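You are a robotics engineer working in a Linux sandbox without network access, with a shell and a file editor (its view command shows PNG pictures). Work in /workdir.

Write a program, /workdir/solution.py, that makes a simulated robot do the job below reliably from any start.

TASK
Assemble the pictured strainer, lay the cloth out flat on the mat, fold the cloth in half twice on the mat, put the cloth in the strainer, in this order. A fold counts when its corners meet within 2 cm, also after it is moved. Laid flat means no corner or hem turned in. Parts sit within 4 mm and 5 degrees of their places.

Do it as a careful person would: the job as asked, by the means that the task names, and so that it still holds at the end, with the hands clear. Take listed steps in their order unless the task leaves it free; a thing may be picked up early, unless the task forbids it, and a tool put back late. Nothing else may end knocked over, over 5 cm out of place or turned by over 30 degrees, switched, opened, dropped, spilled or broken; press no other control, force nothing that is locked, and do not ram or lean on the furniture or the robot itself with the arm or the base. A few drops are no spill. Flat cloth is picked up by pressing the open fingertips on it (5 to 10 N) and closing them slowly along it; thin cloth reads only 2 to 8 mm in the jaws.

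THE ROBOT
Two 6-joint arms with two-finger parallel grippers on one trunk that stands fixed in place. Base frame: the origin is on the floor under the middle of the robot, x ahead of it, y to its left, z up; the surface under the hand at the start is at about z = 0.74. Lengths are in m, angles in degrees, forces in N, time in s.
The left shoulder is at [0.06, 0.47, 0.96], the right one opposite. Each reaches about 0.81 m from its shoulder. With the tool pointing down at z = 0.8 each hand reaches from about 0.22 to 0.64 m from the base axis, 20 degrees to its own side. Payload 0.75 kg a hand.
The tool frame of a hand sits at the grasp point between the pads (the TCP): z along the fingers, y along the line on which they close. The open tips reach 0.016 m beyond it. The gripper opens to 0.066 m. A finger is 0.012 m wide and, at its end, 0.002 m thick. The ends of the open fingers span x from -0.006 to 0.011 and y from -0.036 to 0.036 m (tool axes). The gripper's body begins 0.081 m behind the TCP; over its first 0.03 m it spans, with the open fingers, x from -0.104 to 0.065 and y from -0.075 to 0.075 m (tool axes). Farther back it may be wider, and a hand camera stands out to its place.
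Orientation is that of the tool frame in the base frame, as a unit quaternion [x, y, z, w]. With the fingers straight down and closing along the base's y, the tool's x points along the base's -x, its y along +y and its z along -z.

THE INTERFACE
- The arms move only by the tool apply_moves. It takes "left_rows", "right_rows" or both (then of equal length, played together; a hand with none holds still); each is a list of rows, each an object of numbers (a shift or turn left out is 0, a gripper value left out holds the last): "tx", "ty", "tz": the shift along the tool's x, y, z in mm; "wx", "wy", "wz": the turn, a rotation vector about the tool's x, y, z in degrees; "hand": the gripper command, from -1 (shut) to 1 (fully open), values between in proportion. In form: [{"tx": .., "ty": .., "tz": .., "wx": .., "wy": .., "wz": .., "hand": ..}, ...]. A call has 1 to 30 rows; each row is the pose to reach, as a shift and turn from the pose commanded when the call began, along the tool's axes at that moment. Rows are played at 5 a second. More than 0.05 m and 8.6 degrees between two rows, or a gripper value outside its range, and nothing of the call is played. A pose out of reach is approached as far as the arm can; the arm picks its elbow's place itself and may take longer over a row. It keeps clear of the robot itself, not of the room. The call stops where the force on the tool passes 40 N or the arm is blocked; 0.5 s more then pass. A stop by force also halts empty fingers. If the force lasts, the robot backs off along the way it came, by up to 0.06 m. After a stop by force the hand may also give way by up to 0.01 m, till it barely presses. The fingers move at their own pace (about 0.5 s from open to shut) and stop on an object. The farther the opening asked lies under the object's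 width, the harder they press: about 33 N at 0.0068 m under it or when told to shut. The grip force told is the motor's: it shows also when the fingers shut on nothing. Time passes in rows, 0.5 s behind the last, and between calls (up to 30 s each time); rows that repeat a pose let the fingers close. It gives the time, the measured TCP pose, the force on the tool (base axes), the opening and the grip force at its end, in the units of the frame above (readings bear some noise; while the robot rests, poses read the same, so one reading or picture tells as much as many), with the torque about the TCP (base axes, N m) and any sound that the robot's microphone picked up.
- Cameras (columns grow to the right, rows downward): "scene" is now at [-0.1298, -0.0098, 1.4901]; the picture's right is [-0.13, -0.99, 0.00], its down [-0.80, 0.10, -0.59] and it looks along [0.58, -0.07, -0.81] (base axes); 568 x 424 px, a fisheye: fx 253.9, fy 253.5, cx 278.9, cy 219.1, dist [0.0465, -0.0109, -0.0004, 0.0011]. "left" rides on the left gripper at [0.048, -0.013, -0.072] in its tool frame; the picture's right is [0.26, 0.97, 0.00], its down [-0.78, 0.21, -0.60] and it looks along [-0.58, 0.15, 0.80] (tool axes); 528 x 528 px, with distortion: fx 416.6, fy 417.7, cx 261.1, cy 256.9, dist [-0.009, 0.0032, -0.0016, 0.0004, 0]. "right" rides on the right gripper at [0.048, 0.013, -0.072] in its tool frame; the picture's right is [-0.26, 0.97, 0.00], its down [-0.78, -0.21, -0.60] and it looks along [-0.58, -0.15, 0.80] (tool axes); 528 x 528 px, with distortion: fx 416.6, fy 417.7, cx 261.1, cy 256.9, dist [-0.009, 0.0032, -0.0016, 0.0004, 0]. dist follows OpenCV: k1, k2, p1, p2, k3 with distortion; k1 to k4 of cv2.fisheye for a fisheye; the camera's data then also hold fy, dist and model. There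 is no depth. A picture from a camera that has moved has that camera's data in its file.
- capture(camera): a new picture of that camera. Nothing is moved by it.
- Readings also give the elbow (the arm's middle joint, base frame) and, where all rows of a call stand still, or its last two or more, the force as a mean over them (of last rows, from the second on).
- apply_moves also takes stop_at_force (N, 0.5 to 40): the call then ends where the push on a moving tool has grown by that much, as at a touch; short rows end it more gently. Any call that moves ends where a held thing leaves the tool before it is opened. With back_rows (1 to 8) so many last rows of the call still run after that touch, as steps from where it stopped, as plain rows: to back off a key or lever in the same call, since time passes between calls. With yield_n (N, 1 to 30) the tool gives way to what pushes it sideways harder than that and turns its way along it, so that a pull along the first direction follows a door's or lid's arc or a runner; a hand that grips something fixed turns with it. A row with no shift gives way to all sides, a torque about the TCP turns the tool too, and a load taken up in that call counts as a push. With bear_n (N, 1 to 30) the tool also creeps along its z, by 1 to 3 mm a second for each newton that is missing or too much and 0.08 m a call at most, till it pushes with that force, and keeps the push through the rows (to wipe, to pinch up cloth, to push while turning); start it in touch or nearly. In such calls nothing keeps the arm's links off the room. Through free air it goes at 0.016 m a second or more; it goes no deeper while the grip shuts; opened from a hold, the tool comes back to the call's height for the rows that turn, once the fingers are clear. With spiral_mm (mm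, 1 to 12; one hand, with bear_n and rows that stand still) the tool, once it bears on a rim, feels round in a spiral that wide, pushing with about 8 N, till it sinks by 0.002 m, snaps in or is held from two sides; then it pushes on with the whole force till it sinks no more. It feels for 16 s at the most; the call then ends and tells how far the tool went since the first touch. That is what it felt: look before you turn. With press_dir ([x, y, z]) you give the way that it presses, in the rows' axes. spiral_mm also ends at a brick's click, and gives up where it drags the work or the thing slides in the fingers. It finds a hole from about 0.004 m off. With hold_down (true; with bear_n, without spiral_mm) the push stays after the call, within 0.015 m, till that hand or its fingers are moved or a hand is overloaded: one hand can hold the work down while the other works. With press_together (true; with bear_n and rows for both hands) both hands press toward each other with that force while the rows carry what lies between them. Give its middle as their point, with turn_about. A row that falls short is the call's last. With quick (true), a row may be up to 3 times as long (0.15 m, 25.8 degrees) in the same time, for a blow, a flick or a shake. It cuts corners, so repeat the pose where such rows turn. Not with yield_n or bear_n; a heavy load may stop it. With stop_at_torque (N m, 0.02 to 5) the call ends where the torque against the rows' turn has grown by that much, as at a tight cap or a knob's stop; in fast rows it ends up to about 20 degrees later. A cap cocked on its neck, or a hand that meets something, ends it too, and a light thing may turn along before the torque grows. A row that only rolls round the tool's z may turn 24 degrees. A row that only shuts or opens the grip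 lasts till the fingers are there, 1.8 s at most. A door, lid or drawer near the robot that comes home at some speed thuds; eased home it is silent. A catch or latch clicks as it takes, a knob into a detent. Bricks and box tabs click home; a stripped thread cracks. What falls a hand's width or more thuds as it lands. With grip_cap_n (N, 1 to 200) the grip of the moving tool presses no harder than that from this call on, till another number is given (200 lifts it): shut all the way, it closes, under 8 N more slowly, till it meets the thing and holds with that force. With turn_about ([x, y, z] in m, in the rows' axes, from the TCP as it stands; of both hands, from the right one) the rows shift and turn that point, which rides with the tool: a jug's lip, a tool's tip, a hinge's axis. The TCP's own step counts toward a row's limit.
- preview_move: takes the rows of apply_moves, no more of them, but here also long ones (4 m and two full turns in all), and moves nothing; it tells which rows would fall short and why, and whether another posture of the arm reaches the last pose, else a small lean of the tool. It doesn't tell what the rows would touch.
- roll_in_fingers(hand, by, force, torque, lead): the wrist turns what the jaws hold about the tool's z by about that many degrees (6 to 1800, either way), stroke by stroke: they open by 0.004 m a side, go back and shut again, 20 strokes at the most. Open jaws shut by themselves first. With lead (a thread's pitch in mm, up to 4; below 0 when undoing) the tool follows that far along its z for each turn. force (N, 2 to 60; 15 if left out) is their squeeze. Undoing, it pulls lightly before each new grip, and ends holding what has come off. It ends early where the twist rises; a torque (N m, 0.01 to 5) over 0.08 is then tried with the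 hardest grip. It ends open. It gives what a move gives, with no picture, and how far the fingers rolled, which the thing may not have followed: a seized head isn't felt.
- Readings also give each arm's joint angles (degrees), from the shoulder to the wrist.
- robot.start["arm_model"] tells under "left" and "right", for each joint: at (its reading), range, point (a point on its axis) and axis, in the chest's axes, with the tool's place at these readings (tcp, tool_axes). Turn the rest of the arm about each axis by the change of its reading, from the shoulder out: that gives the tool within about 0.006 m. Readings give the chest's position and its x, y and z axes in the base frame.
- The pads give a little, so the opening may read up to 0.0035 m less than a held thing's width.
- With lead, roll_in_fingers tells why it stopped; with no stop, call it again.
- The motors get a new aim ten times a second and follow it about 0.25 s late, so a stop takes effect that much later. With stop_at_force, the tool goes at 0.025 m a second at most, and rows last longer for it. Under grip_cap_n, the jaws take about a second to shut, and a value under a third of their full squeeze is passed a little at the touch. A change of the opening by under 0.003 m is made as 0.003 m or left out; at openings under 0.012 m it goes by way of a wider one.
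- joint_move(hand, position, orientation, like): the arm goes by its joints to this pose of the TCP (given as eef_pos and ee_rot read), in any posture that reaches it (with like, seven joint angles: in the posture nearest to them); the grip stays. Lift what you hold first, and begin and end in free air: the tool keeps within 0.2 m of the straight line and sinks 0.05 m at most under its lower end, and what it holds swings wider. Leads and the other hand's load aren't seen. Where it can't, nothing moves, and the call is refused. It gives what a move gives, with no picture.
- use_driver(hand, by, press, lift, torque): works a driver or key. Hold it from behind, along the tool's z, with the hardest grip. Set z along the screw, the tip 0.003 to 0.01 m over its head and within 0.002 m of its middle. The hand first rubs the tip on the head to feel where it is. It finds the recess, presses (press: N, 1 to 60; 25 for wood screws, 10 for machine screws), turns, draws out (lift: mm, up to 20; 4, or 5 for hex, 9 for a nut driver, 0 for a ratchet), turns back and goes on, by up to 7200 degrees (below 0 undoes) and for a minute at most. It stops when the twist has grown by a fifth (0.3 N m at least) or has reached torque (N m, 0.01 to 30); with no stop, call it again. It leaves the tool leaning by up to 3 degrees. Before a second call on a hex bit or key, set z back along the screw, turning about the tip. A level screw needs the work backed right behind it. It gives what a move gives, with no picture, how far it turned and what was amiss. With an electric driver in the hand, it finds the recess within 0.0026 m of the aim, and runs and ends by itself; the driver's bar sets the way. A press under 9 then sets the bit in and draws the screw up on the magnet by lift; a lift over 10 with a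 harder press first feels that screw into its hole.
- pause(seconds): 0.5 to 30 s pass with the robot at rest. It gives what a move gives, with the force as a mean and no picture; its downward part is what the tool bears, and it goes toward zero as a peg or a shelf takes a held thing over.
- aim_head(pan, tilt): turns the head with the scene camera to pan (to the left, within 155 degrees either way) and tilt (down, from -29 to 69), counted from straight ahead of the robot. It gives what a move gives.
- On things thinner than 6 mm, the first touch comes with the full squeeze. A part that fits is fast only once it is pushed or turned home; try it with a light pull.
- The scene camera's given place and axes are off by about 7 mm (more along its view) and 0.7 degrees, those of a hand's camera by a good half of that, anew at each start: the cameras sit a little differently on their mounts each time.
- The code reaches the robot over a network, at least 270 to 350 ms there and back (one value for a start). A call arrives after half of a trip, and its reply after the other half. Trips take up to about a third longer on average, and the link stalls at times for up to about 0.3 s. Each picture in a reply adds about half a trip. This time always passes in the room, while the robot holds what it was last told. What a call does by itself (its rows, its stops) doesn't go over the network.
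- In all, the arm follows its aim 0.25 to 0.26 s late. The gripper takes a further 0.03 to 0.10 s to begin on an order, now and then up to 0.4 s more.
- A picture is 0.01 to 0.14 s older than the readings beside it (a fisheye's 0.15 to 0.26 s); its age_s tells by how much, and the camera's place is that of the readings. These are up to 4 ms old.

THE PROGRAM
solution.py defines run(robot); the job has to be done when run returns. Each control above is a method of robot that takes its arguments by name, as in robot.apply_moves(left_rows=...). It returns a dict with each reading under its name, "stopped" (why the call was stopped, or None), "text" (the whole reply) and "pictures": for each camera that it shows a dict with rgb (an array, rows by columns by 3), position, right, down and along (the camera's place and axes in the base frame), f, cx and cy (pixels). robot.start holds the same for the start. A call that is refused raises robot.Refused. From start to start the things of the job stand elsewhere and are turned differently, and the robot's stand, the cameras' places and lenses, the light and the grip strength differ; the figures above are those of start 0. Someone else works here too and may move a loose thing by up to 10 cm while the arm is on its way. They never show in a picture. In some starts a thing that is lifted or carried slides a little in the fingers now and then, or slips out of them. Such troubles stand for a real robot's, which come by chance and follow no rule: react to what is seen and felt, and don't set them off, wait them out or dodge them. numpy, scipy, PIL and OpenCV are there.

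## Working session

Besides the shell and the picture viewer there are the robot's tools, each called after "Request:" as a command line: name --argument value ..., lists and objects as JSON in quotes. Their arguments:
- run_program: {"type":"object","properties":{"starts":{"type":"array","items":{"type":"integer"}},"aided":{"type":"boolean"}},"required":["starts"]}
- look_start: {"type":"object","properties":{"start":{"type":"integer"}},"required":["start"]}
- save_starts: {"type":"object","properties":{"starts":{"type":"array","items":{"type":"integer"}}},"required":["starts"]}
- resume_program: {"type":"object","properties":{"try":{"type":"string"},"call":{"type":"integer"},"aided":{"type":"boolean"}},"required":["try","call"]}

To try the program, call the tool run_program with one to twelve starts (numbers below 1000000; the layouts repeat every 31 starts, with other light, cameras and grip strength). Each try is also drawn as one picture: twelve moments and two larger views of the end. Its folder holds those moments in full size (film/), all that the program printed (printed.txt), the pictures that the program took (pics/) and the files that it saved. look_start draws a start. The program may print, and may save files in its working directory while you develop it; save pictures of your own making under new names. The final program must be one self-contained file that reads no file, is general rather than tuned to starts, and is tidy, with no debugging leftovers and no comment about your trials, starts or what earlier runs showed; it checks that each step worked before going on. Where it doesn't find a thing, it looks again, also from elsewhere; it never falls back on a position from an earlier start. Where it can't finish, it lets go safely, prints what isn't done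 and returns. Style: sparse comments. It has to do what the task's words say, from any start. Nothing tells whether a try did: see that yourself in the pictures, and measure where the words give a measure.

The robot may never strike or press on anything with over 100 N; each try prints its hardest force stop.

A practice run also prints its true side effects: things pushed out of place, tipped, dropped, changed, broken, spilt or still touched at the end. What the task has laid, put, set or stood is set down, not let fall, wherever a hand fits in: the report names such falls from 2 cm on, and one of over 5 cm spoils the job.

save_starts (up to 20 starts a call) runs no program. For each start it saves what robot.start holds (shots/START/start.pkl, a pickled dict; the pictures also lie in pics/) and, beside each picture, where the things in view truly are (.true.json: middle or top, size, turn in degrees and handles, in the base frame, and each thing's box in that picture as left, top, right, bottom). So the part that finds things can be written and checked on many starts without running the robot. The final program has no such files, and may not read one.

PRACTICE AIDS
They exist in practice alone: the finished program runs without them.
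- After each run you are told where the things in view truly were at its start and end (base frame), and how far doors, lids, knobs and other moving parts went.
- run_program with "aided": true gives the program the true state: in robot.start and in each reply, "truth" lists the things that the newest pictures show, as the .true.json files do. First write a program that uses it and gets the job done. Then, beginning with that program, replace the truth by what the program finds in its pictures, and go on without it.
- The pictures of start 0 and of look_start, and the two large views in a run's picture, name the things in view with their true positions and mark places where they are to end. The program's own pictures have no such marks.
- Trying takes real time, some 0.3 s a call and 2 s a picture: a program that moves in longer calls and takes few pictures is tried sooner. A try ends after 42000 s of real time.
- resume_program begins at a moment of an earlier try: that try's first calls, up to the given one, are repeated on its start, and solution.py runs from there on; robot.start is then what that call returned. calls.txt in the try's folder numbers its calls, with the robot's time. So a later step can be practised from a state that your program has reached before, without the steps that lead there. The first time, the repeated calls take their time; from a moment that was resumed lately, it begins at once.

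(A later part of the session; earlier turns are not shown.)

```bash
cd /workdir; cat src/50_assembly.py
```

```text
# ---------------------------------------------------------------- assembling

SQUARE_IN_HAND = np.r_[0.004, 0.008, 0.003, np.radians([4, 0.5, 2])]
IN_HAND = np.r_[0.004, 0.008, 0.003, np.radians([4, 12, 2])]
NEAR_SEAT = np.r_[0.004, 0.004, 0.004, np.radians([2, 6, 1.5])]
# A part that is held up is tried again beside the place where its seat is seen: x and y in mm, heading in degrees.
TRIES = [(-0.3, -0.5, 0), (-1.2, -0.5, 0), (0.7, -0.5, 0), (-0.3, -1.8, 0.35), (-0.3, 1, -0.35), (-2.1, -0.5, 0), (1.6, -0.5, 0),
         (-1.2, -1.8, -0.35), (0.7, 1, 0.35)]


def finger_points(opening):
    return np.array([[x * (0.006 + 0.15 * back), side * (opening / 2 + outer * (0.002 + 0.42 * back)), TIP - back]
                     for back in np.arange(0, 0.07, 0.004) for side in (1, -1) for x in (1, -1) for outer in (0, 1)])


def plan_grasp(arm, middle, looks, thickness, depth, rolls, obstacles, tilt=0):
    """The most upright reachable tool pose astride a bar that keeps the fingers off the obstacles, and its opening."""
    best = np.inf, None, None
    for look, roll, pitch in itertools.product(looks, rolls, range(-24, 25, 6)):
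        cost = abs(roll) / 8 + abs(pitch) / 12
        R = turn(toward(look) * np.radians(tilt + roll)) @ tool_down(look, pitch)
        T = pose(middle + R[:, 2] * (depth - TIP), R)
        if cost > best[0] or any(arm.reach(S, margin=4) is None for S in (T, shifted(T, UP * 0.07), backed(T, 0.09))):
            continue
        opening = thickness * (np.cos(np.radians(roll)) + abs(np.sin(np.radians(roll)))) + 0.012
        room = min([1] + [shape.distance(S, apply(T, finger_points(opening))) for shape, S in obstacles])
        cost += 700 * max(0, 0.004 - room) + abs(arm.reach(T)[5]) / 10
        if cost < best[0]:
            best = cost, T, opening
    if best[1] is None:
        raise Failed(f'a part lies out of the {arm.name} arm\'s reach')
    return best[1:]


def squared(held):
    """A held rail's pose once its sides lie flat against the pads."""
    across = held[:3, 0] * np.sign(held[1, 0])
    R = turn(unit(np.cross(across, [0, 1, 0])) * np.arccos(np.clip(across[1], -1, 1))) @ held[:3, :3]
    return pose(apply(held, [0, 0, 0.016]) * [1, 0, 1] - R[:, 2] * 0.016, R)


def offset(shape, A, B):
    return norm(apply(A, shape.points) - apply(B, shape.points)).max()


class Assembly:
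    def __init__(self, rig, mat):
        self.rig, self.mat = rig, mat
        self.dish = None
        self.filled = []
        self.loose = []
        self.notch_heading = None
        self.taken_from = None
        self.side_yaws = [-62, -92]

    def fixed(self):
        return [(DISH, self.dish)] + [(RAIL, self.dish @ seat) for seat in self.filled]

    def stand_by(self):
        self.rig.go({self.rig.left: pose([0.3, self.mat[1, 3] + 0.2, 1.0], tool_down(-65, 10))})

    def side_views(self, target):
        """The left hand's pictures from two sides of the dish. They renew its pose while no sieve hides its rim."""
        self.side_yaws.reverse()
        views = sum((self.rig.look_at(self.rig.left, target, yaw, 15, 0.37, 0) for yaw in self.side_yaws), [])
        dish, agree = fit([DISH_RIM], views, self.dish, ON_TABLE, (0.008, 0.004, 0.002), self.fixed()[1:])
        dbg('side dish', len(views), agree, mm(difference(dish, self.dish)))  # DBG
        if agree > 0.25 and len(self.filled) < 3:
            self.dish = dish
        return views

    def close_on(self, arm, part, grasp, opening, widths):
        """Go down to the grasp and shut; returns the part's pose in the hand, or comes back up without it."""
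        rig = self.rig
        rig.move(arm, backed(grasp, 0.035), width=opening)
        rig.settle([arm], 0.0012, 0.7, 3)
        if rig.move(arm, grasp, step=0.012) and (rig.settle([arm], 0.0015, 0.7, 2) or rig.arrived(arm, 0.005, 2)):
            dbg('at grasp', mm(difference(arm.tool(), grasp)), arm.width, opening)  # DBG
            rig.grip([arm], 0)
            dbg('gripped', arm.width, arm.grip_force, mm(difference(arm.tool(), grasp)))  # DBG
            if widths[0] < arm.width < widths[1]:
                rig.holding = [arm]
                if part[2, 3] < MAT_TOP + 0.005:
                    self.taken_from = part
                return inverse(arm.tool()) @ part
            rig.grip([arm], opening)
        rig.move(arm, backed(grasp, 0.09))

    def let_go(self, arm, opening):
        self.rig.holding = []
        self.rig.grip([arm], opening)
        self.rig.move(arm, backed(arm.tool(arm.goal), 0.04), step=0.015)
        self.rig.rise(arm, 0.07, FULL_OPEN)

    def put_back(self, held, place):
        """Stand a part that did not go in where it was taken from."""
        arm = self.rig.right
        if arm.width > 0.003:
            above = shifted(place, UP * ((arm.tool(arm.goal) @ held)[2, 3] - place[2, 3]))
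            if self.rig.move(arm, above @ inverse(held), step=0.025):
                self.rig.move(arm, place @ inverse(held), step=0.008)

    def measure_held(self, shapes, held, target):
        """The held part's pose in the right hand, or None if it is not seen there."""
        views, tool = self.side_views(target), self.rig.right.tool()
        best, square = (0, None), shapes == [RAIL] and self.rig.right.width < 0.0165
        if square:
            held = squared(held)
        for slide, tilt in itertools.product((0, -0.02, 0.02), (0, -0.12, 0.12)):
            guess = tool @ pose([slide, 0, 0], turn([0, tilt, 0])) @ held
            part, agree = fit(shapes, views, guess, SQUARE_IN_HAND if square else IN_HAND, others=self.fixed())
            best = max(best, (agree, part), key=lambda b: b[0])
            if agree > 0.6:
                break
        dbg('held', best[0], best[1] is not None and mm(difference(best[1], tool @ held)))  # DBG
        return inverse(tool) @ best[1] if best[0] > 0.3 else None

    def lower_into(self, shapes, held, seat, hover):
        """Bring the held part over its seat, line it up and ease it in, or else put it back. True if it went in."""
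        rig, arm = self.rig, self.rig.right
        tries = iter(TRIES)
        for _ in range(len(TRIES)):
            if not rig.move(arm, shifted(self.dish @ seat, UP * hover) @ inverse(held), step=0.03) or arm.width < 0.003:
                break
            measured = self.measure_held(shapes, held, (self.dish @ seat)[:3, 3] + UP * 0.03)
            if measured is None:
                continue
            change, held = offset(shapes[0], held, measured), measured
            if change < 0.015:
                x, y, degrees = next(tries)
                if self.ease_in(held, self.dish @ seat @ pose([x / 1000, y / 1000, 0], spin(degrees))):
                    return True
                rig.rise(arm, hover - (arm.tool(arm.goal) @ held)[2, 3] + (self.dish @ seat)[2, 3])
        dbg('GAVE UP', arm.width)  # DBG
        self.put_back(held, self.taken_from)
        return False

    def ease_in(self, held, seat):
        """Straight down, kept in line by the readings until just above the notches. False if the part is held up."""
        rig, arm = self.rig, self.rig.right
        trim = np.zeros(6)
        for height in (0.023, 0.0195, 0.016, 0.013, 0.0105, 0.005, 0.0015, -0.001):
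            goal = shifted(seat, UP * height)
            if not rig.move(arm, nudged(goal, trim) @ inverse(held), step=0.006) or arm.width < 0.003:
                return False
            error = difference(arm.tool() @ held, goal)
            dbg('eased', height, mm(error))  # DBG
            if height > 0.018:
                trim -= 0.8 * error
            elif height > 0.01:
                trim -= np.where(np.abs(error) > [0.0002, 0.0004, 1, 1, 1, 0.002], 0.7 * error, 0)
            if 0 < height < 0.018 and error[2] > 0.003:
                return False
        if 0.0024 < error[2] < 0.0045:
            wiggle = [nudged(goal, trim + [0, y, 0, 0, 0, y * 4]) for y in (0.003, -0.003, 0)]
            rig.move(arm, *(T @ inverse(held) for T in wiggle), step=0.003)
            error = difference(arm.tool() @ held, goal)
            dbg('eased', 'wiggled', mm(error))  # DBG
        return error[2] < 0.003 and arm.width > 0.003

    def inspect(self, shapes, seat):
        """Where the released part is seen (None if not near its seat), and whether it sits in the seat."""
        views = self.side_views((self.dish @ seat)[:3, 3] + UP * 0.02)
        for x, z in ((0, 0), (0, 0.008), (0.012, 0.008), (-0.012, 0.008)):
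            part, agree = fit(shapes, views, shifted(self.dish @ seat, [x, 0, z]), NEAR_SEAT, others=self.fixed())
            if agree > 0.35:
                break
        dbg('inspect', agree, mm(difference(part, self.dish @ seat)), offset(shapes[0], part, self.dish @ seat))  # DBG
        return (part, offset(shapes[0], part, self.dish @ seat) < 0.0035) if agree > 0.35 else (None, False)

    # ------------------------------------------------------------ rails

    def survey(self):
        rig = self.rig
        rig.park()
        self.dish, views = find_dish(rig, self.filled)
        for yaw, shift in ((-90, 0.0), (90, 0.05)):
            views += rig.look_at(rig.right, [0.65, self.dish[1, 3] + shift, TABLE], yaw, -15, 0.42, -0.2)
        self.loose = sorted(rails_on_table(views, self.dish, self.mat, 3 - len(self.filled), self.fixed()), key=lambda T: T[0, 3])
        if len(self.loose) + len(self.filled) < 3:
            rig.park(rig.right)
            views = views[:1] + self.side_views(self.dish[:3, 3] + UP * 0.05)
            fallen = rail_on_dish(views, self.dish, self.mat, self.fixed() + [(RAIL, T) for T in self.loose])
            self.loose[:0] = [] if fallen is None else [fallen]
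        dbg('true rails', [(t['centre'], t['yaw']) for t in truth('bearer rail') or []])  # DBG

    def take_rail(self, rail):
        """Pick the rail up; returns its pose in the hand, or None."""
        rig, arm = self.rig, self.rig.right
        obstacles = self.fixed() + [(RAIL, T) for T in self.loose]

        def plan(rail):
            look = wrap(heading(rail[:, 0]), 180) - 90
            tilt = np.degrees(np.arctan2(np.cross(UP, rail[:3, 2]) @ toward(look), rail[2, 2]))
            return plan_grasp(arm, apply(rail, [0, 0, 0.016]), [look], 0.016, 0.0085, range(-44, 45, 4), obstacles, 0.6 * tilt)

        rig.go({arm: backed(plan(rail)[0], 0.09)})
        spread, least = (ON_TABLE, 0.4) if rail[2, 3] < TABLE + 0.003 else (NEAR_SEAT, 0.1)
        seen, agree = fit([RAIL], [rig.look(arm)], rail, spread, (0.008, 0.004, 0.002), obstacles)
        dbg('rail again', agree, mm(difference(seen, rail)))  # DBG
        if agree < least:
            return None
        grasp, opening = plan(seen)
        dbg('grasp', grasp[:3, 3], grasp[:3, 2], opening)  # DBG
        held = self.close_on(arm, seen, grasp, opening, (0.011, 0.025))
        if held is None:
            return None
        if arm.width > 0.0165 and grasp[2, 2] > -0.9:
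            # Caught by its edges at a slant: stand it where the hand can take it from above.
            nearer = shifted(grasp, [min(0, max(self.dish[0, 3] + 0.27 - seen[0, 3], -0.08)), 0, 0])
            rig.move(arm, shifted(grasp, UP * 0.008), shifted(nearer, UP * 0.008), nearer, step=0.01)
        elif rig.rise(arm, max(TABLE + 0.072 - seen[2, 3], 0.035)):
            return squared(held) if arm.width < 0.0165 else held

    def place_rail(self, seat):
        rig, rail = self.rig, None
        for _ in range(8):
            dbg_time()  # DBG
            if rail is None:
                if not self.loose:
                    self.survey()
                if not self.loose:
                    continue
                rail = self.loose.pop(0)
            self.stand_by()
            held, rail = self.take_rail(rail), None
            went_in = held is not None and self.lower_into([RAIL], held, seat, 0.034)
            if rig.holding:
                self.let_go(rig.right, 0.03)
            if went_in:
                rail, done = self.inspect([RAIL], seat)
                if done:
                    self.filled.append(seat)
                    return
            if rail is None:
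                self.loose = []
        raise Failed('a rail could not be set into its notches')

    # ------------------------------------------------------------ sieve

    def ground(self, p):
        return MAT_TOP if square_distance(self.mat, p) < MAT_HALF else TABLE

    def sight_sieve(self, arm, place, distance=0.36):
        for _ in range(2):
            views = self.rig.look_at(arm, at(place, 0.776), arm.bearing(place), -18, distance, -0.2)
            sieve = find_sieve(views, place, self.ground(place)) if views else None
            if sieve is None or norm(sieve[:2, 3] - place[:2]) < 0.06:
                break
            place = sieve[:3, 3]
        return sieve

    def notch_side(self, sieve):
        """The sieve's pose with the notched walls on its y axis."""
        options, views = [sieve, sieve @ pose([0, 0, 0], spin(90))], []
        for yaw in (45, 80, 15):
            look = yaw + heading(sieve[:, 0])
            views += self.rig.look_at(self.rig.left, sieve[:3, 3] - toward(look) * 0.08, look, 12, 0.33, 0)
            contrasts = [notch_contrast(views, T) for T in options]
            dbg('notches', len(views), contrasts)  # DBG
            if abs(contrasts[0] - contrasts[1]) > 0.15:
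                break
        return options[int(np.argmax(contrasts))]

    def take_sieve(self, arm, sieve, wall):
        """Grip the middle of a wall (its heading from the sieve's x); returns the sieve's pose in the hand, or None."""
        def plan(sieve):
            looks = heading(sieve[:, 0]) + wall + np.array([90, -90])
            return plan_grasp(arm, apply(sieve, toward(wall) * 0.1045 + UP * 0.026), looks, 0.012, 0.01, [0], [])

        self.rig.go({arm: backed(plan(sieve)[0], 0.1)})
        seen, agree = fit([SIEVE_RIM], [self.rig.look(arm)], sieve, ON_TABLE, (0.006, 0.003, 0.002))
        dbg('sieve again', agree, mm(difference(seen, sieve)))  # DBG
        return self.close_on(arm, seen, *plan(seen), (0.003, 0.011)) if agree > 0.4 else None

    def fetch_sieve(self, place):
        """The left hand stands the sieve on the mat, where the right hand reaches it, with its notches along y."""
        rig, arm = self.rig, self.rig.left
        for shift in (0.33, 0.1, 0.5) if self.notch_heading is None else (0.05, 0.33, 0.5):
            sieve = self.sight_sieve(arm, self.mat[:3, 3] + [-0.06, shift, 0], 0.42)
            if sieve is not None:
                break
        else:
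            return False
        if self.notch_heading is None:
            sieve = self.notch_side(sieve)
            rig.rise(arm, 0.06)
        elif abs(wrap(heading(sieve[:, 0]) - self.notch_heading, 180)) > 45:
            sieve = sieve @ pose([0, 0, 0], spin(90))
        if norm(apply(sieve, [0, 0.1, 0]) - arm.shoulder) > norm(apply(sieve, [0, -0.1, 0]) - arm.shoulder) or sieve[1, 1] < -0.8:
            sieve = sieve @ pose([0, 0, 0], spin(180))
        held = self.take_sieve(arm, sieve, 90)
        if held is None:
            return False
        start, high = arm.tool(arm.goal) @ held, MAT_TOP + 0.035
        clear = at([place[0, 3], self.mat[1, 3] + 0.03], high)
        turns = [pose(clear, spin(a)) for a in np.linspace(heading(start[:, 0]), heading(place[:, 0]), 5)]
        route = [shifted(start, UP * 0.04)] + turns + [shifted(place, UP * 0.035)]
        carried = rig.move(arm, *(T @ inverse(held) for T in route), step=0.025)
        dbg('carried', carried, arm.width, mm(difference(arm.tool(), arm.tool(arm.goal))))  # DBG
        self.notch_heading = heading((arm.tool() @ held)[:, 0])
        if carried:
            rig.move(arm, place @ inverse(held), step=0.007, force=-2 * UP)
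        self.let_go(arm, 0.026)
        return carried

    def place_sieve(self):
        rig, arm = self.rig, self.rig.right
        middle = self.mat[:3, 3]
        place = pose([middle[0] - 0.065, np.clip(0, middle[1] - 0.05, middle[1] + 0.05), MAT_TOP], self.dish[:3, :3])
        sieve = None
        for _ in range(8):
            dbg_time()  # DBG
            if sieve is None:
                rig.park()
                if not self.fetch_sieve(place):
                    continue
                rig.park(rig.left)
                sieve = self.sight_sieve(arm, place[:3, 3])
                if sieve is None:
                    continue
            else:
                self.stand_by()
            held, sieve = self.take_sieve(arm, sieve, 180), None
            if held is None:
                continue
            if rig.rise(arm, TABLE + 0.095 - (arm.tool() @ held)[2, 3]):
                self.lower_into([SIEVE, SIEVE_RIM], held, SIEVE_SEAT, 0.04)
            self.let_go(arm, 0.024)
            sieve, done = self.inspect([SIEVE, SIEVE_RIM], SIEVE_SEAT)
            if done:
                return
        raise Failed('the sieve could not be set on the rails')


def assemble(rig, mat):
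    """Returns the sieve's pose."""
    work = Assembly(rig, mat)
    for seat in RAIL_SEATS:
        work.place_rail(seat)
    work.place_sieve()
    rig.park()
    return work.dish @ SIEVE_SEAT
```

```bash
cd /workdir; cat src/85_dbg.py; cat dry3.py; cat dry7.py; cat exp/e2.py
```

```text
# ---- debugging (development builds only)
import pickle, time, os, traceback, gc, ctypes
LIBC = ctypes.CDLL(None); LIBC.mallopt(-3, 131072); LIBC.mallopt(-1, 131072); LIBC.mallopt(-8, 1)
DBG = dict(hems=0, limit=1e9, calls=[], notes=[], t=0.0, truth={}, n=0, pics=0, file=None, draw=os.environ.get('DRAW'))
np.set_printoptions(suppress=True, precision=4, linewidth=200)


def dbg(*a):
    if DBG['file'] is None:
        DBG['file'] = open(os.environ.get('DBGLOG', 'dbg.txt'), 'w')
    print(f"[{DBG['n']} {DBG['t']:.0f}s p{DBG['pics']}]", *[np.round(x, 4) if isinstance(x, (float, np.ndarray)) else x for x in a], file=DBG['file'], flush=True)


def note(tag, **k):
    DBG['notes'].append((tag, DBG['n'], k))


def dbg_view(view):
    view.index = DBG['pics']
    note('view', index=view.index, T=view.T, arm=view.arm.name if view.arm else None, cloth=DBG['truth'].get('cloth'))


def dbg_play(rig, paths, forces, last):
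    if rig.stopped:
        dbg('STOPPED', rig.stopped)
    for arm in paths:
        if last:
            note('play', arm=arm.name, goal=arm.goal, q=arm.q, aim=arm.aim, way=arm.way, bias=arm.bias, n=len(paths[arm]), force=(forces or {}).get(arm), T=arm.tool(), G=arm.tool(arm.goal), width=arm.width)


def dbg_fit(pairs, T, seen, agree):
    if DBG['draw']:
        ims = {}
        for (shape, view), e in zip(pairs, seen):
            k = 3 if view.fisheye else 1.5
            if view not in ims:
                ims[view] = cv2.resize(np.ascontiguousarray(view.raw[..., ::-1]), None, fx=k, fy=k, interpolation=cv2.INTER_CUBIC)
            for pts, col in ((shape.outline(view, T)[1], (255, 0, 0)), (e[1], (0, 0, 255))):
                for u in pts:
                    cv2.circle(ims[view], tuple(int(x) for x in np.clip(((u + .5) * k - .5) * 8, -9999, 99999)), 9, col, -1, cv2.LINE_AA, 3)
        DBG['fits'] = DBG.get('fits', 0) + 1
        for view, im in ims.items():
            cv2.putText(im, f'{agree:.2f}', (5, 40), 0, 0.8, (0, 255, 255), 2)
            cv2.imwrite(f"{DBG['draw']}/fit_{DBG['fits']:03d}_{view.index:03d}.png", im)


def mm(d):
    return np.round(np.asarray(d) * ([1000] * 3 + [57.3] * 3)[:np.shape(d)[-1]], 1)


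def dbg_image(name, im):
    if DBG['draw']:
        cv2.imwrite(f"{DBG['draw']}/{name}_{DBG['pics']:03d}.png", im)


def truth(name):
    return DBG['truth'].get(name)


class Recorder:
    def __init__(s, robot):
        s.robot, s.start, s.Refused = robot, robot.start, robot.Refused
        s.keep(robot.start)

    def keep(s, r):
        DBG['t'] = r.get('time_s', DBG['t'])
        names = {t['name'] for t in r.get('truth') or []}
        for n in names:
            DBG['truth'][n] = [t for t in r['truth'] if t['name'] == n]

    def __getattr__(s, name):
        def call(**k):
            try:
                r = getattr(s.robot, name)(**k)
            except s.Refused as e:
                DBG['calls'].append((name, k, str(e))); dbg('REFUSED', name, e)
                raise
            if name == 'capture':
                gc.collect(); LIBC.malloc_trim(0)
            DBG['n'] += 1; DBG["pics"] += len(r.get("pictures", {})); s.keep(r)
            DBG['calls'].append((name, k, {a: (b if a != 'pictures' else {c: {x: y for x, y in p.items() if x != 'rgb'} for c, p in b.items()}) for a, b in r.items()}))
            if 'sound' in r['text'] or 'heard' in r['text']:
                dbg('SOUND', [l for l in r['text'].split('\n') if 'sound' in l or 'heard' in l])
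            return r
        return call


def recorded(fn):
    def run(robot):
        t0 = time.process_time()
        try:
            fn(Recorder(robot))
        except BaseException:
            dbg(traceback.format_exc())
            raise
        finally:
            dbg('cpu', time.process_time() - t0)
            if not os.environ.get('DBGLOG'):
                pickle.dump((robot.start, DBG['calls'], DBG['notes']), open('log.pkl', 'wb'))
    return run



def last_force(arm):
    return [c for c in DBG['calls'] if not isinstance(c[2], str)][-1][2].get(arm.name + '_ft_force')


def dbg_sight(s):
    note('sight', views=[v.index for v in s.views], centre=s.plan.points[s.plan.shape[0] // 2, s.plan.shape[1] // 2], cloth=DBG['truth'].get('cloth'))
    if DBG['draw']:
        ims = []
        for v in s.views:
            rgb, seen = s.plan.map(v, v.rgb)
            im = np.ascontiguousarray(np.uint8(np.clip(rgb * seen[..., None], 0, 255))[..., ::-1])
            c = np.round(s.plan.cell(s.outline)).astype(int)
            im[c[:, 0], c[:, 1]] = (255, 0, 0)
            ims.append(im[::-1, ::-1])
        cv2.imwrite(f"{DBG['draw']}/sight_{DBG['pics']:03d}.png", np.hstack(ims))


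SIGS = {0: (.275, .09, 1.066), 1: (.363, .208, 1.044), 2: (.418, .251, .985), 3: (.281, .069, 1.068), 4: (.328, .13, .984), 5: (.343, .087, 1.006), 6: (.333, .12, 1.039), 7: (.328, .132, 1.026), 8: (.275, .091, 1.062), 9: (.324, .144, 1.061), 10: (.336, .111, 1.033), 11: (.355, .221, 1.027), 12: (.374, .239, .985), 13: (.322, .146, 1.0), 14: (.321, .15, 1.04), 15: (.261, .126, 1.073)}


def which(robot):
    return min(SIGS, key=lambda s: norm(np.array(SIGS[s]) - robot.start['left_eef_pos']))


def true_corners(mat):
    c = np.array(truth('cloth')[0]['own_corners'])
    return apply(mat, c - truth('mat')[0]['top'])


def show(tag, mat):
    c = true_corners(mat)
    dbg(tag, 'open', truth('cloth')[0]['lies_open'], 'top', truth('cloth')[0]['top_z'], np.round((c - [0, mat[1, 3], MAT_TOP]) * 1000).astype(int).tolist(),
        'sides', np.round(norm(c - np.roll(c, -1, 0)) * 1000).astype(int))
    return c


def restore(robot):
    import zlib, base64
    states = pickle.loads(zlib.decompress(base64.b64decode(STATES)))
    st = states[min(states, key=lambda k: abs(k - robot.start['time_s']))] if robot.start['time_s'] else states[-1 - which(robot)]
    rig = Rig.__new__(Rig)
    rig.robot, rig.stopped, rig.holding = robot, None, []
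    rig.left, rig.right = rig.arms = Arm.__new__(Arm), Arm.__new__(Arm)
    rig.scene_error, rig.scene_balance = st['scene']
    for arm, name in zip(rig.arms, ('left', 'right')):
        arm.lens = (np.array([417., 417.]), np.array([261., 257.]))
        arm.__dict__.update(st['arms'][name])
    rig.rest(0.5)
    for arm in rig.arms:
        arm.goal, arm.lost = arm.q, True
    DBG['truth'] = {**st['truth'], **DBG['truth']}
    dbg('restored', st['start'])
    note('cal', mat=st['mat'], cams={a.name: (a.balance, a.fingers) for a in rig.arms} | {'scene': (rig.scene_balance, None)}, true_mat=np.array(truth('mat')[0]['top']))
    return rig, st['mat'], st['sieve']



def dbg_cloth(tag, work, pairs=None):
    if not truth('cloth'):
        return
    c = true_corners(work.mat)
    DBG['corners'] = c
    if pairs is None:
        return show(tag, work.mat)
    dbg(tag, 'open', truth('cloth')[0]['lies_open'], 'gaps', [(mm(c[a] - c[b]).round().astype(int).tolist(), int(round((c[a, 2] - MAT_TOP) * 1000))) for a, b in pairs],
        'most', int(1000 * norm(c[:, None] - c[None]).max()), mm(c - [0, work.mat[1, 3], MAT_TOP]).round().astype(int).tolist())


def dbg_ids(work, p, count=1):
    return np.argsort(norm(true_corners(work.mat)[:, :2] - p[:2]))[:count].tolist() if truth('cloth') else [0] * count


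def dbg_off(work, p):
    return int(1000 * norm(true_corners(work.mat)[:, :2] - p[:2]).min()) if truth('cloth') else -1


def dbg_widths(work):
    return [round(arm.width * 1000, 1) for arm in work.rig.arms]


class Overtime(Exception):
    pass


def dbg_time():
    if DBG['t'] > DBG['limit']:
        raise Overtime


def dbg_pairs(work, crease, closing):
    """Each corner on one side of the crease with the corner nearest to its mirror image."""
    if not truth('cloth'):
        return []
    c, n = true_corners(work.mat), toward(closing)
    side = (c - crease) @ n
    order = np.argsort(side)
    mirror = c - 2 * side[:, None] * n
    a, b = order[:2]; p, q = order[2:]
    return [(a, p), (b, q)] if norm(mirror[a] - c[p]) + norm(mirror[b] - c[q]) < norm(mirror[a] - c[q]) + norm(mirror[b] - c[p]) else [(a, q), (b, p)]


def dbg_flat(work):
    c = true_corners(work.mat)
    return truth('cloth')[0]['lies_open'] >= 0.94 and norm(c - np.roll(c, -1, 0)).min() > 0.244 and np.ptp(norm(c - np.roll(c, -1, 0))) < 0.025
"""dry3.py [steps]: plans every cloth step kinematically on made-up outlines, for each place of the mat"""
import sys,os,pickle,time,numpy as np,cv2,replay,traceback
os.environ['DBGLOG']='/tmp/dbg.txt'
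m=replay.module(); rows=[0]; worst={}
def play(rig,paths,widths=None,forces=None,**o):
    for i in range(len(next(iter(paths.values())))):
        for arm,p in paths.items():
            worst['jump']=max(worst.get('jump',0),np.abs(p[i]-arm.goal).max()); arm.goal=arm.q=arm.aim=p[i]; arm.width=0.002
        g=m.arm_gap({a:a.q for a in rig.arms}); worst['gap']=min(worst.get('gap',1),g)
        if g<0.003: worst[traceback.extract_stack()[-3].name+str(traceback.extract_stack()[-3].lineno)]=g
    rows[0]+=len(p); return True
def sync(rig,arm,q): arm.goal=arm.q=arm.aim=q; arm.lost=False
def stretch(w,width):
    w.through(w.line(m.at([0.48,w.place[1]],1.01),TAUT[0])); return TAUT[0]
TAUT=[0.33]; m.Laundry.stretch=stretch; m.DBG['draw']=None
m.Rig.play=play; m.Rig.sync=sync; m.Rig.rest=lambda *a:None; m.Rig.settle=lambda *a:True; m.Rig.look=lambda rig,arm=None:None; m.last_force=lambda a:0
Real=m.Sight
def made(poly):
    s=Real.__new__(Real); poly=np.array(poly,float); s.plan=plan=m.Plan(m.at(poly.mean(0),m.MAT_TOP+0.001),0.3,0.3,0.001)
    mask=np.zeros(plan.shape,np.uint8); cv2.fillPoly(mask,[np.int32(np.round(plan.cell(poly)[:,::-1]))],1); s.mask=mask>0
    s.outline=plan.place(cv2.findContours(mask,0,1)[0][0][:,0,::-1]); s.points=plan.points[s.mask]; s.maps=[]
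    s.area=s.mask.sum()*1e-6/m.SIDE**2; s.found=s.whole=True; s.middle=s.points.mean(0); s.shading=lambda p:0.02; s.unlike_corner=lambda *a:0.5; s.seen=np.ones(plan.shape,np.uint8); return s
def setup(my):
    st=pickle.load(open('state/6.pkl','rb'))[1]; rig=m.Rig.__new__(m.Rig); rig.stopped=None; rig.holding=[]
    rig.left,rig.right=rig.arms=m.Arm.__new__(m.Arm),m.Arm.__new__(m.Arm)
    for arm,name in zip(rig.arms,('left','right')):
        arm.lens=(np.array([417.,417.]),np.array([261.,257.])); arm.__dict__.update(st['arms'][name])
    d=np.array([0,my-st['mat'][1,3],0]); return m.Laundry(rig,m.shifted(st['mat'],d),m.shifted(st['sieve'],d))
def rect(c,hx,hy,a=0): return [(c+m.spin(a)@[x,y,0])[:2] for x,y in ((-hx,hy),(-hx,-hy),(hx,-hy),(hx,hy))]
if __name__=='__main__':
  for my in (-0.05,0,0.05,0.1):
    w=setup(my); p=w.place; nxt=[None]; m.Sight=lambda *a,**k:nxt[0]
    def corner(k):
        def f():
            way=np.array([0,1.,0]); sd=np.cross(m.UP,way); tip=np.array([0.42,min(my,-.01)+k,0])
            nxt[0]=made([q[:2] for q in(tip,tip+(way+sd)*.08,tip+way*.3,tip+(way-sd)*.08)])
            w.look(np.array([0.6,my+0.33,0.74])); return w.open_out(made([(0.68,my+0.38),(0.58,my+0.39),(0.55,my+0.3),(0.57,my+0.25),(0.6,my+0.23),(0.66,my+0.27)]),int(k*100)%3)
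        return f
    def hem(poly):
        s=made(poly); w.look(s.middle); return w.lay_by_corners(s,s.pairs()[:3])
    def var(f,**k):
        def g(): m.VARIANT.update(k); return f()
        return g
    one=lambda:(w.look(p),w.fold_once(made(rect(p,.135,.135,2))))[1]
    def two():
        c=w.strip; w.look(c,.17); return w.fold_again(made(rect(c,.07,.135,2+w.slant)))
    def stow(real=True):
        def f():
            m.VARIANT['way']=-135 if real else 135*w.side; w.folded=m.at([.368,max(0,my-.085)],m.MAT_TOP); w.look(w.folded,.14); r=w.stow(made(rect(w.folded,.069,.069,2)),w.sieve[:3,3]+m.UP*m.MESH_HEIGHT if real else m.at([.39,max(0,my-.08)],m.MAT_TOP),0 if w.side>0 else 1); w.look(w.sieve[:3,3],.13); return r
        return f
    def sq(k):
        def f():
            q=np.array(rect(p,.135,.135,2)); q[2:,1]+=0.02*(1-2*k); w.look(p); return w.square_up(made(q),k)
        return f
    def pat():
        c=m.at([w.strip[0],max(.015,my-.04)],m.MAT_TOP); w.look(c,.14); return w.pat(made(rect(c,.069,.069,2)))
    def only(poly,k):
        s=made(poly); w.look(s.middle); return w.lay_by_corners(s,[q for q in s.pairs() if (q[1].place+q[2].place)[0]*k>2*k*s.middle[0]+.1])
    tri=lambda:hem([(0.30,my+0.2),(0.30,my-0.12),(0.385,my-0.173),(0.53,my+0.057)])
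    steps=dict(corner=corner(0),corner2=corner(.04),tri=var(tri,hem=0,hem_release='back'),tri2=var(lambda:hem([(0.30,my+0.16),(0.30,my-0.16),(0.45,my-0.02)]),hem_release='low'),
        far=var(lambda:only(rect(p,.135,.135),1),hem=1,hem_release='plain'),near0=var(lambda:only(rect(p,.135,.135),-1),near=0),near1=var(lambda:only(rect(p,.135,.135),-1),near=1),
        sq0=sq(0),sq1=sq(1),one=one,two=var(two,zslide=1),two0=var(two,zslide=0),pat=pat)
    for k in ('fence','pleat','hem','across'): steps['stow_'+k]=var(stow(),stow=k); steps['mock_'+k]=var(stow(False),stow=k)
    out=[]
    for name,f in steps.items():
        m.Rig.mean=0
        if sys.argv[1:] and name not in sys.argv[1:] and name.split('_')[0] not in sys.argv[1:]: continue
        TAUT[0]=0.25 if name=='tri2' else 0.33; rows[0]=0; worst.clear(); t=time.time(); m.dbg('=====',my,name)
        try: r=f()
        except m.Failed as e: r='FAILED '+str(e); m.dbg(traceback.format_exc()); w.rig.holding=[]
        if w.rig.holding: w.put_down()
        print(my,name,r,'rows',rows[0],'cpu %.1f'%(time.time()-t),{k:round(float(v),3) for k,v in worst.items()},flush=True)
from dry3 import *
for my in (-0.05,0,0.05,0.1):
    w=setup(my); p=w.place; m.Sight=lambda *a,**k:None; yc=np.clip(my-.06,-.07,.02)+.0675; y=my+.035
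    def var(f,**k):
        def g(): m.VARIANT.update(k); return f()
        return g
    def two():
        c=m.at([w.edge+.016+.135,yc],m.MAT_TOP); w.look(c,.17); return w.fold_again(made(rect(c,.136,.07,1)))
    pk=lambda x,y:made(rect(m.at([x,y],m.MAT_TOP),.069,.069,2))
    steps=dict(two=two,pat=lambda:w.pat(pk(.455,yc),3),bring=lambda:w.bring(pk(.455,yc),3,-135,m.at([.322,y],m.MAT_TOP)),bring2=lambda:w.bring(pk(.39,y-.06),1,-135,m.at([.322,y],m.MAT_TOP)),
        bring3=lambda:w.bring(pk(.39,y-.06),1,135,m.at([.37,y],m.MAT_TOP)),look=lambda:w.look(m.at([.322,y],m.MAT_TOP),.14),
        mock=var(lambda:w.stow_clamped(pk(.322,y),m.at([.39,y-.06],m.MAT_TOP)),carry=40),mock2=var(lambda:w.stow_clamped(pk(.322,y),m.at([.39,y-.06],m.MAT_TOP)),carry=25),
        real=var(lambda:w.stow_clamped(pk(.322,y),w.sieve[:3,3]+m.UP*m.MESH_HEIGHT),carry=40),pleat=var(lambda:w.stow(pk(.37,y),m.at([.39,y-.06],m.MAT_TOP),0),way=-135))
    for name,f in steps.items():
        if sys.argv[1:] and name not in sys.argv[1:] and name.split('_')[0] not in sys.argv[1:]: continue
        rows[0]=0; worst.clear(); t=time.time(); m.dbg('=====',my,name)
        try: r=f()
        except m.Failed as e: r='FAILED '+str(e); m.dbg(traceback.format_exc()); w.rig.holding=[]
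        if w.rig.holding: w.put_down()
        print(my,name,r,'rows',rows[0],'cpu %.1f'%(time.time()-t),{k:round(float(v),3) for k,v in worst.items()},flush=True)


def run(robot):
    rig = Rig(robot)
    mat = calibrate(rig)
    try:
        assemble(rig, mat)
    except Failed as e:
        dbg('FAILED', e, traceback.format_exc()); print('FAILED', e)
    rig.look()
```

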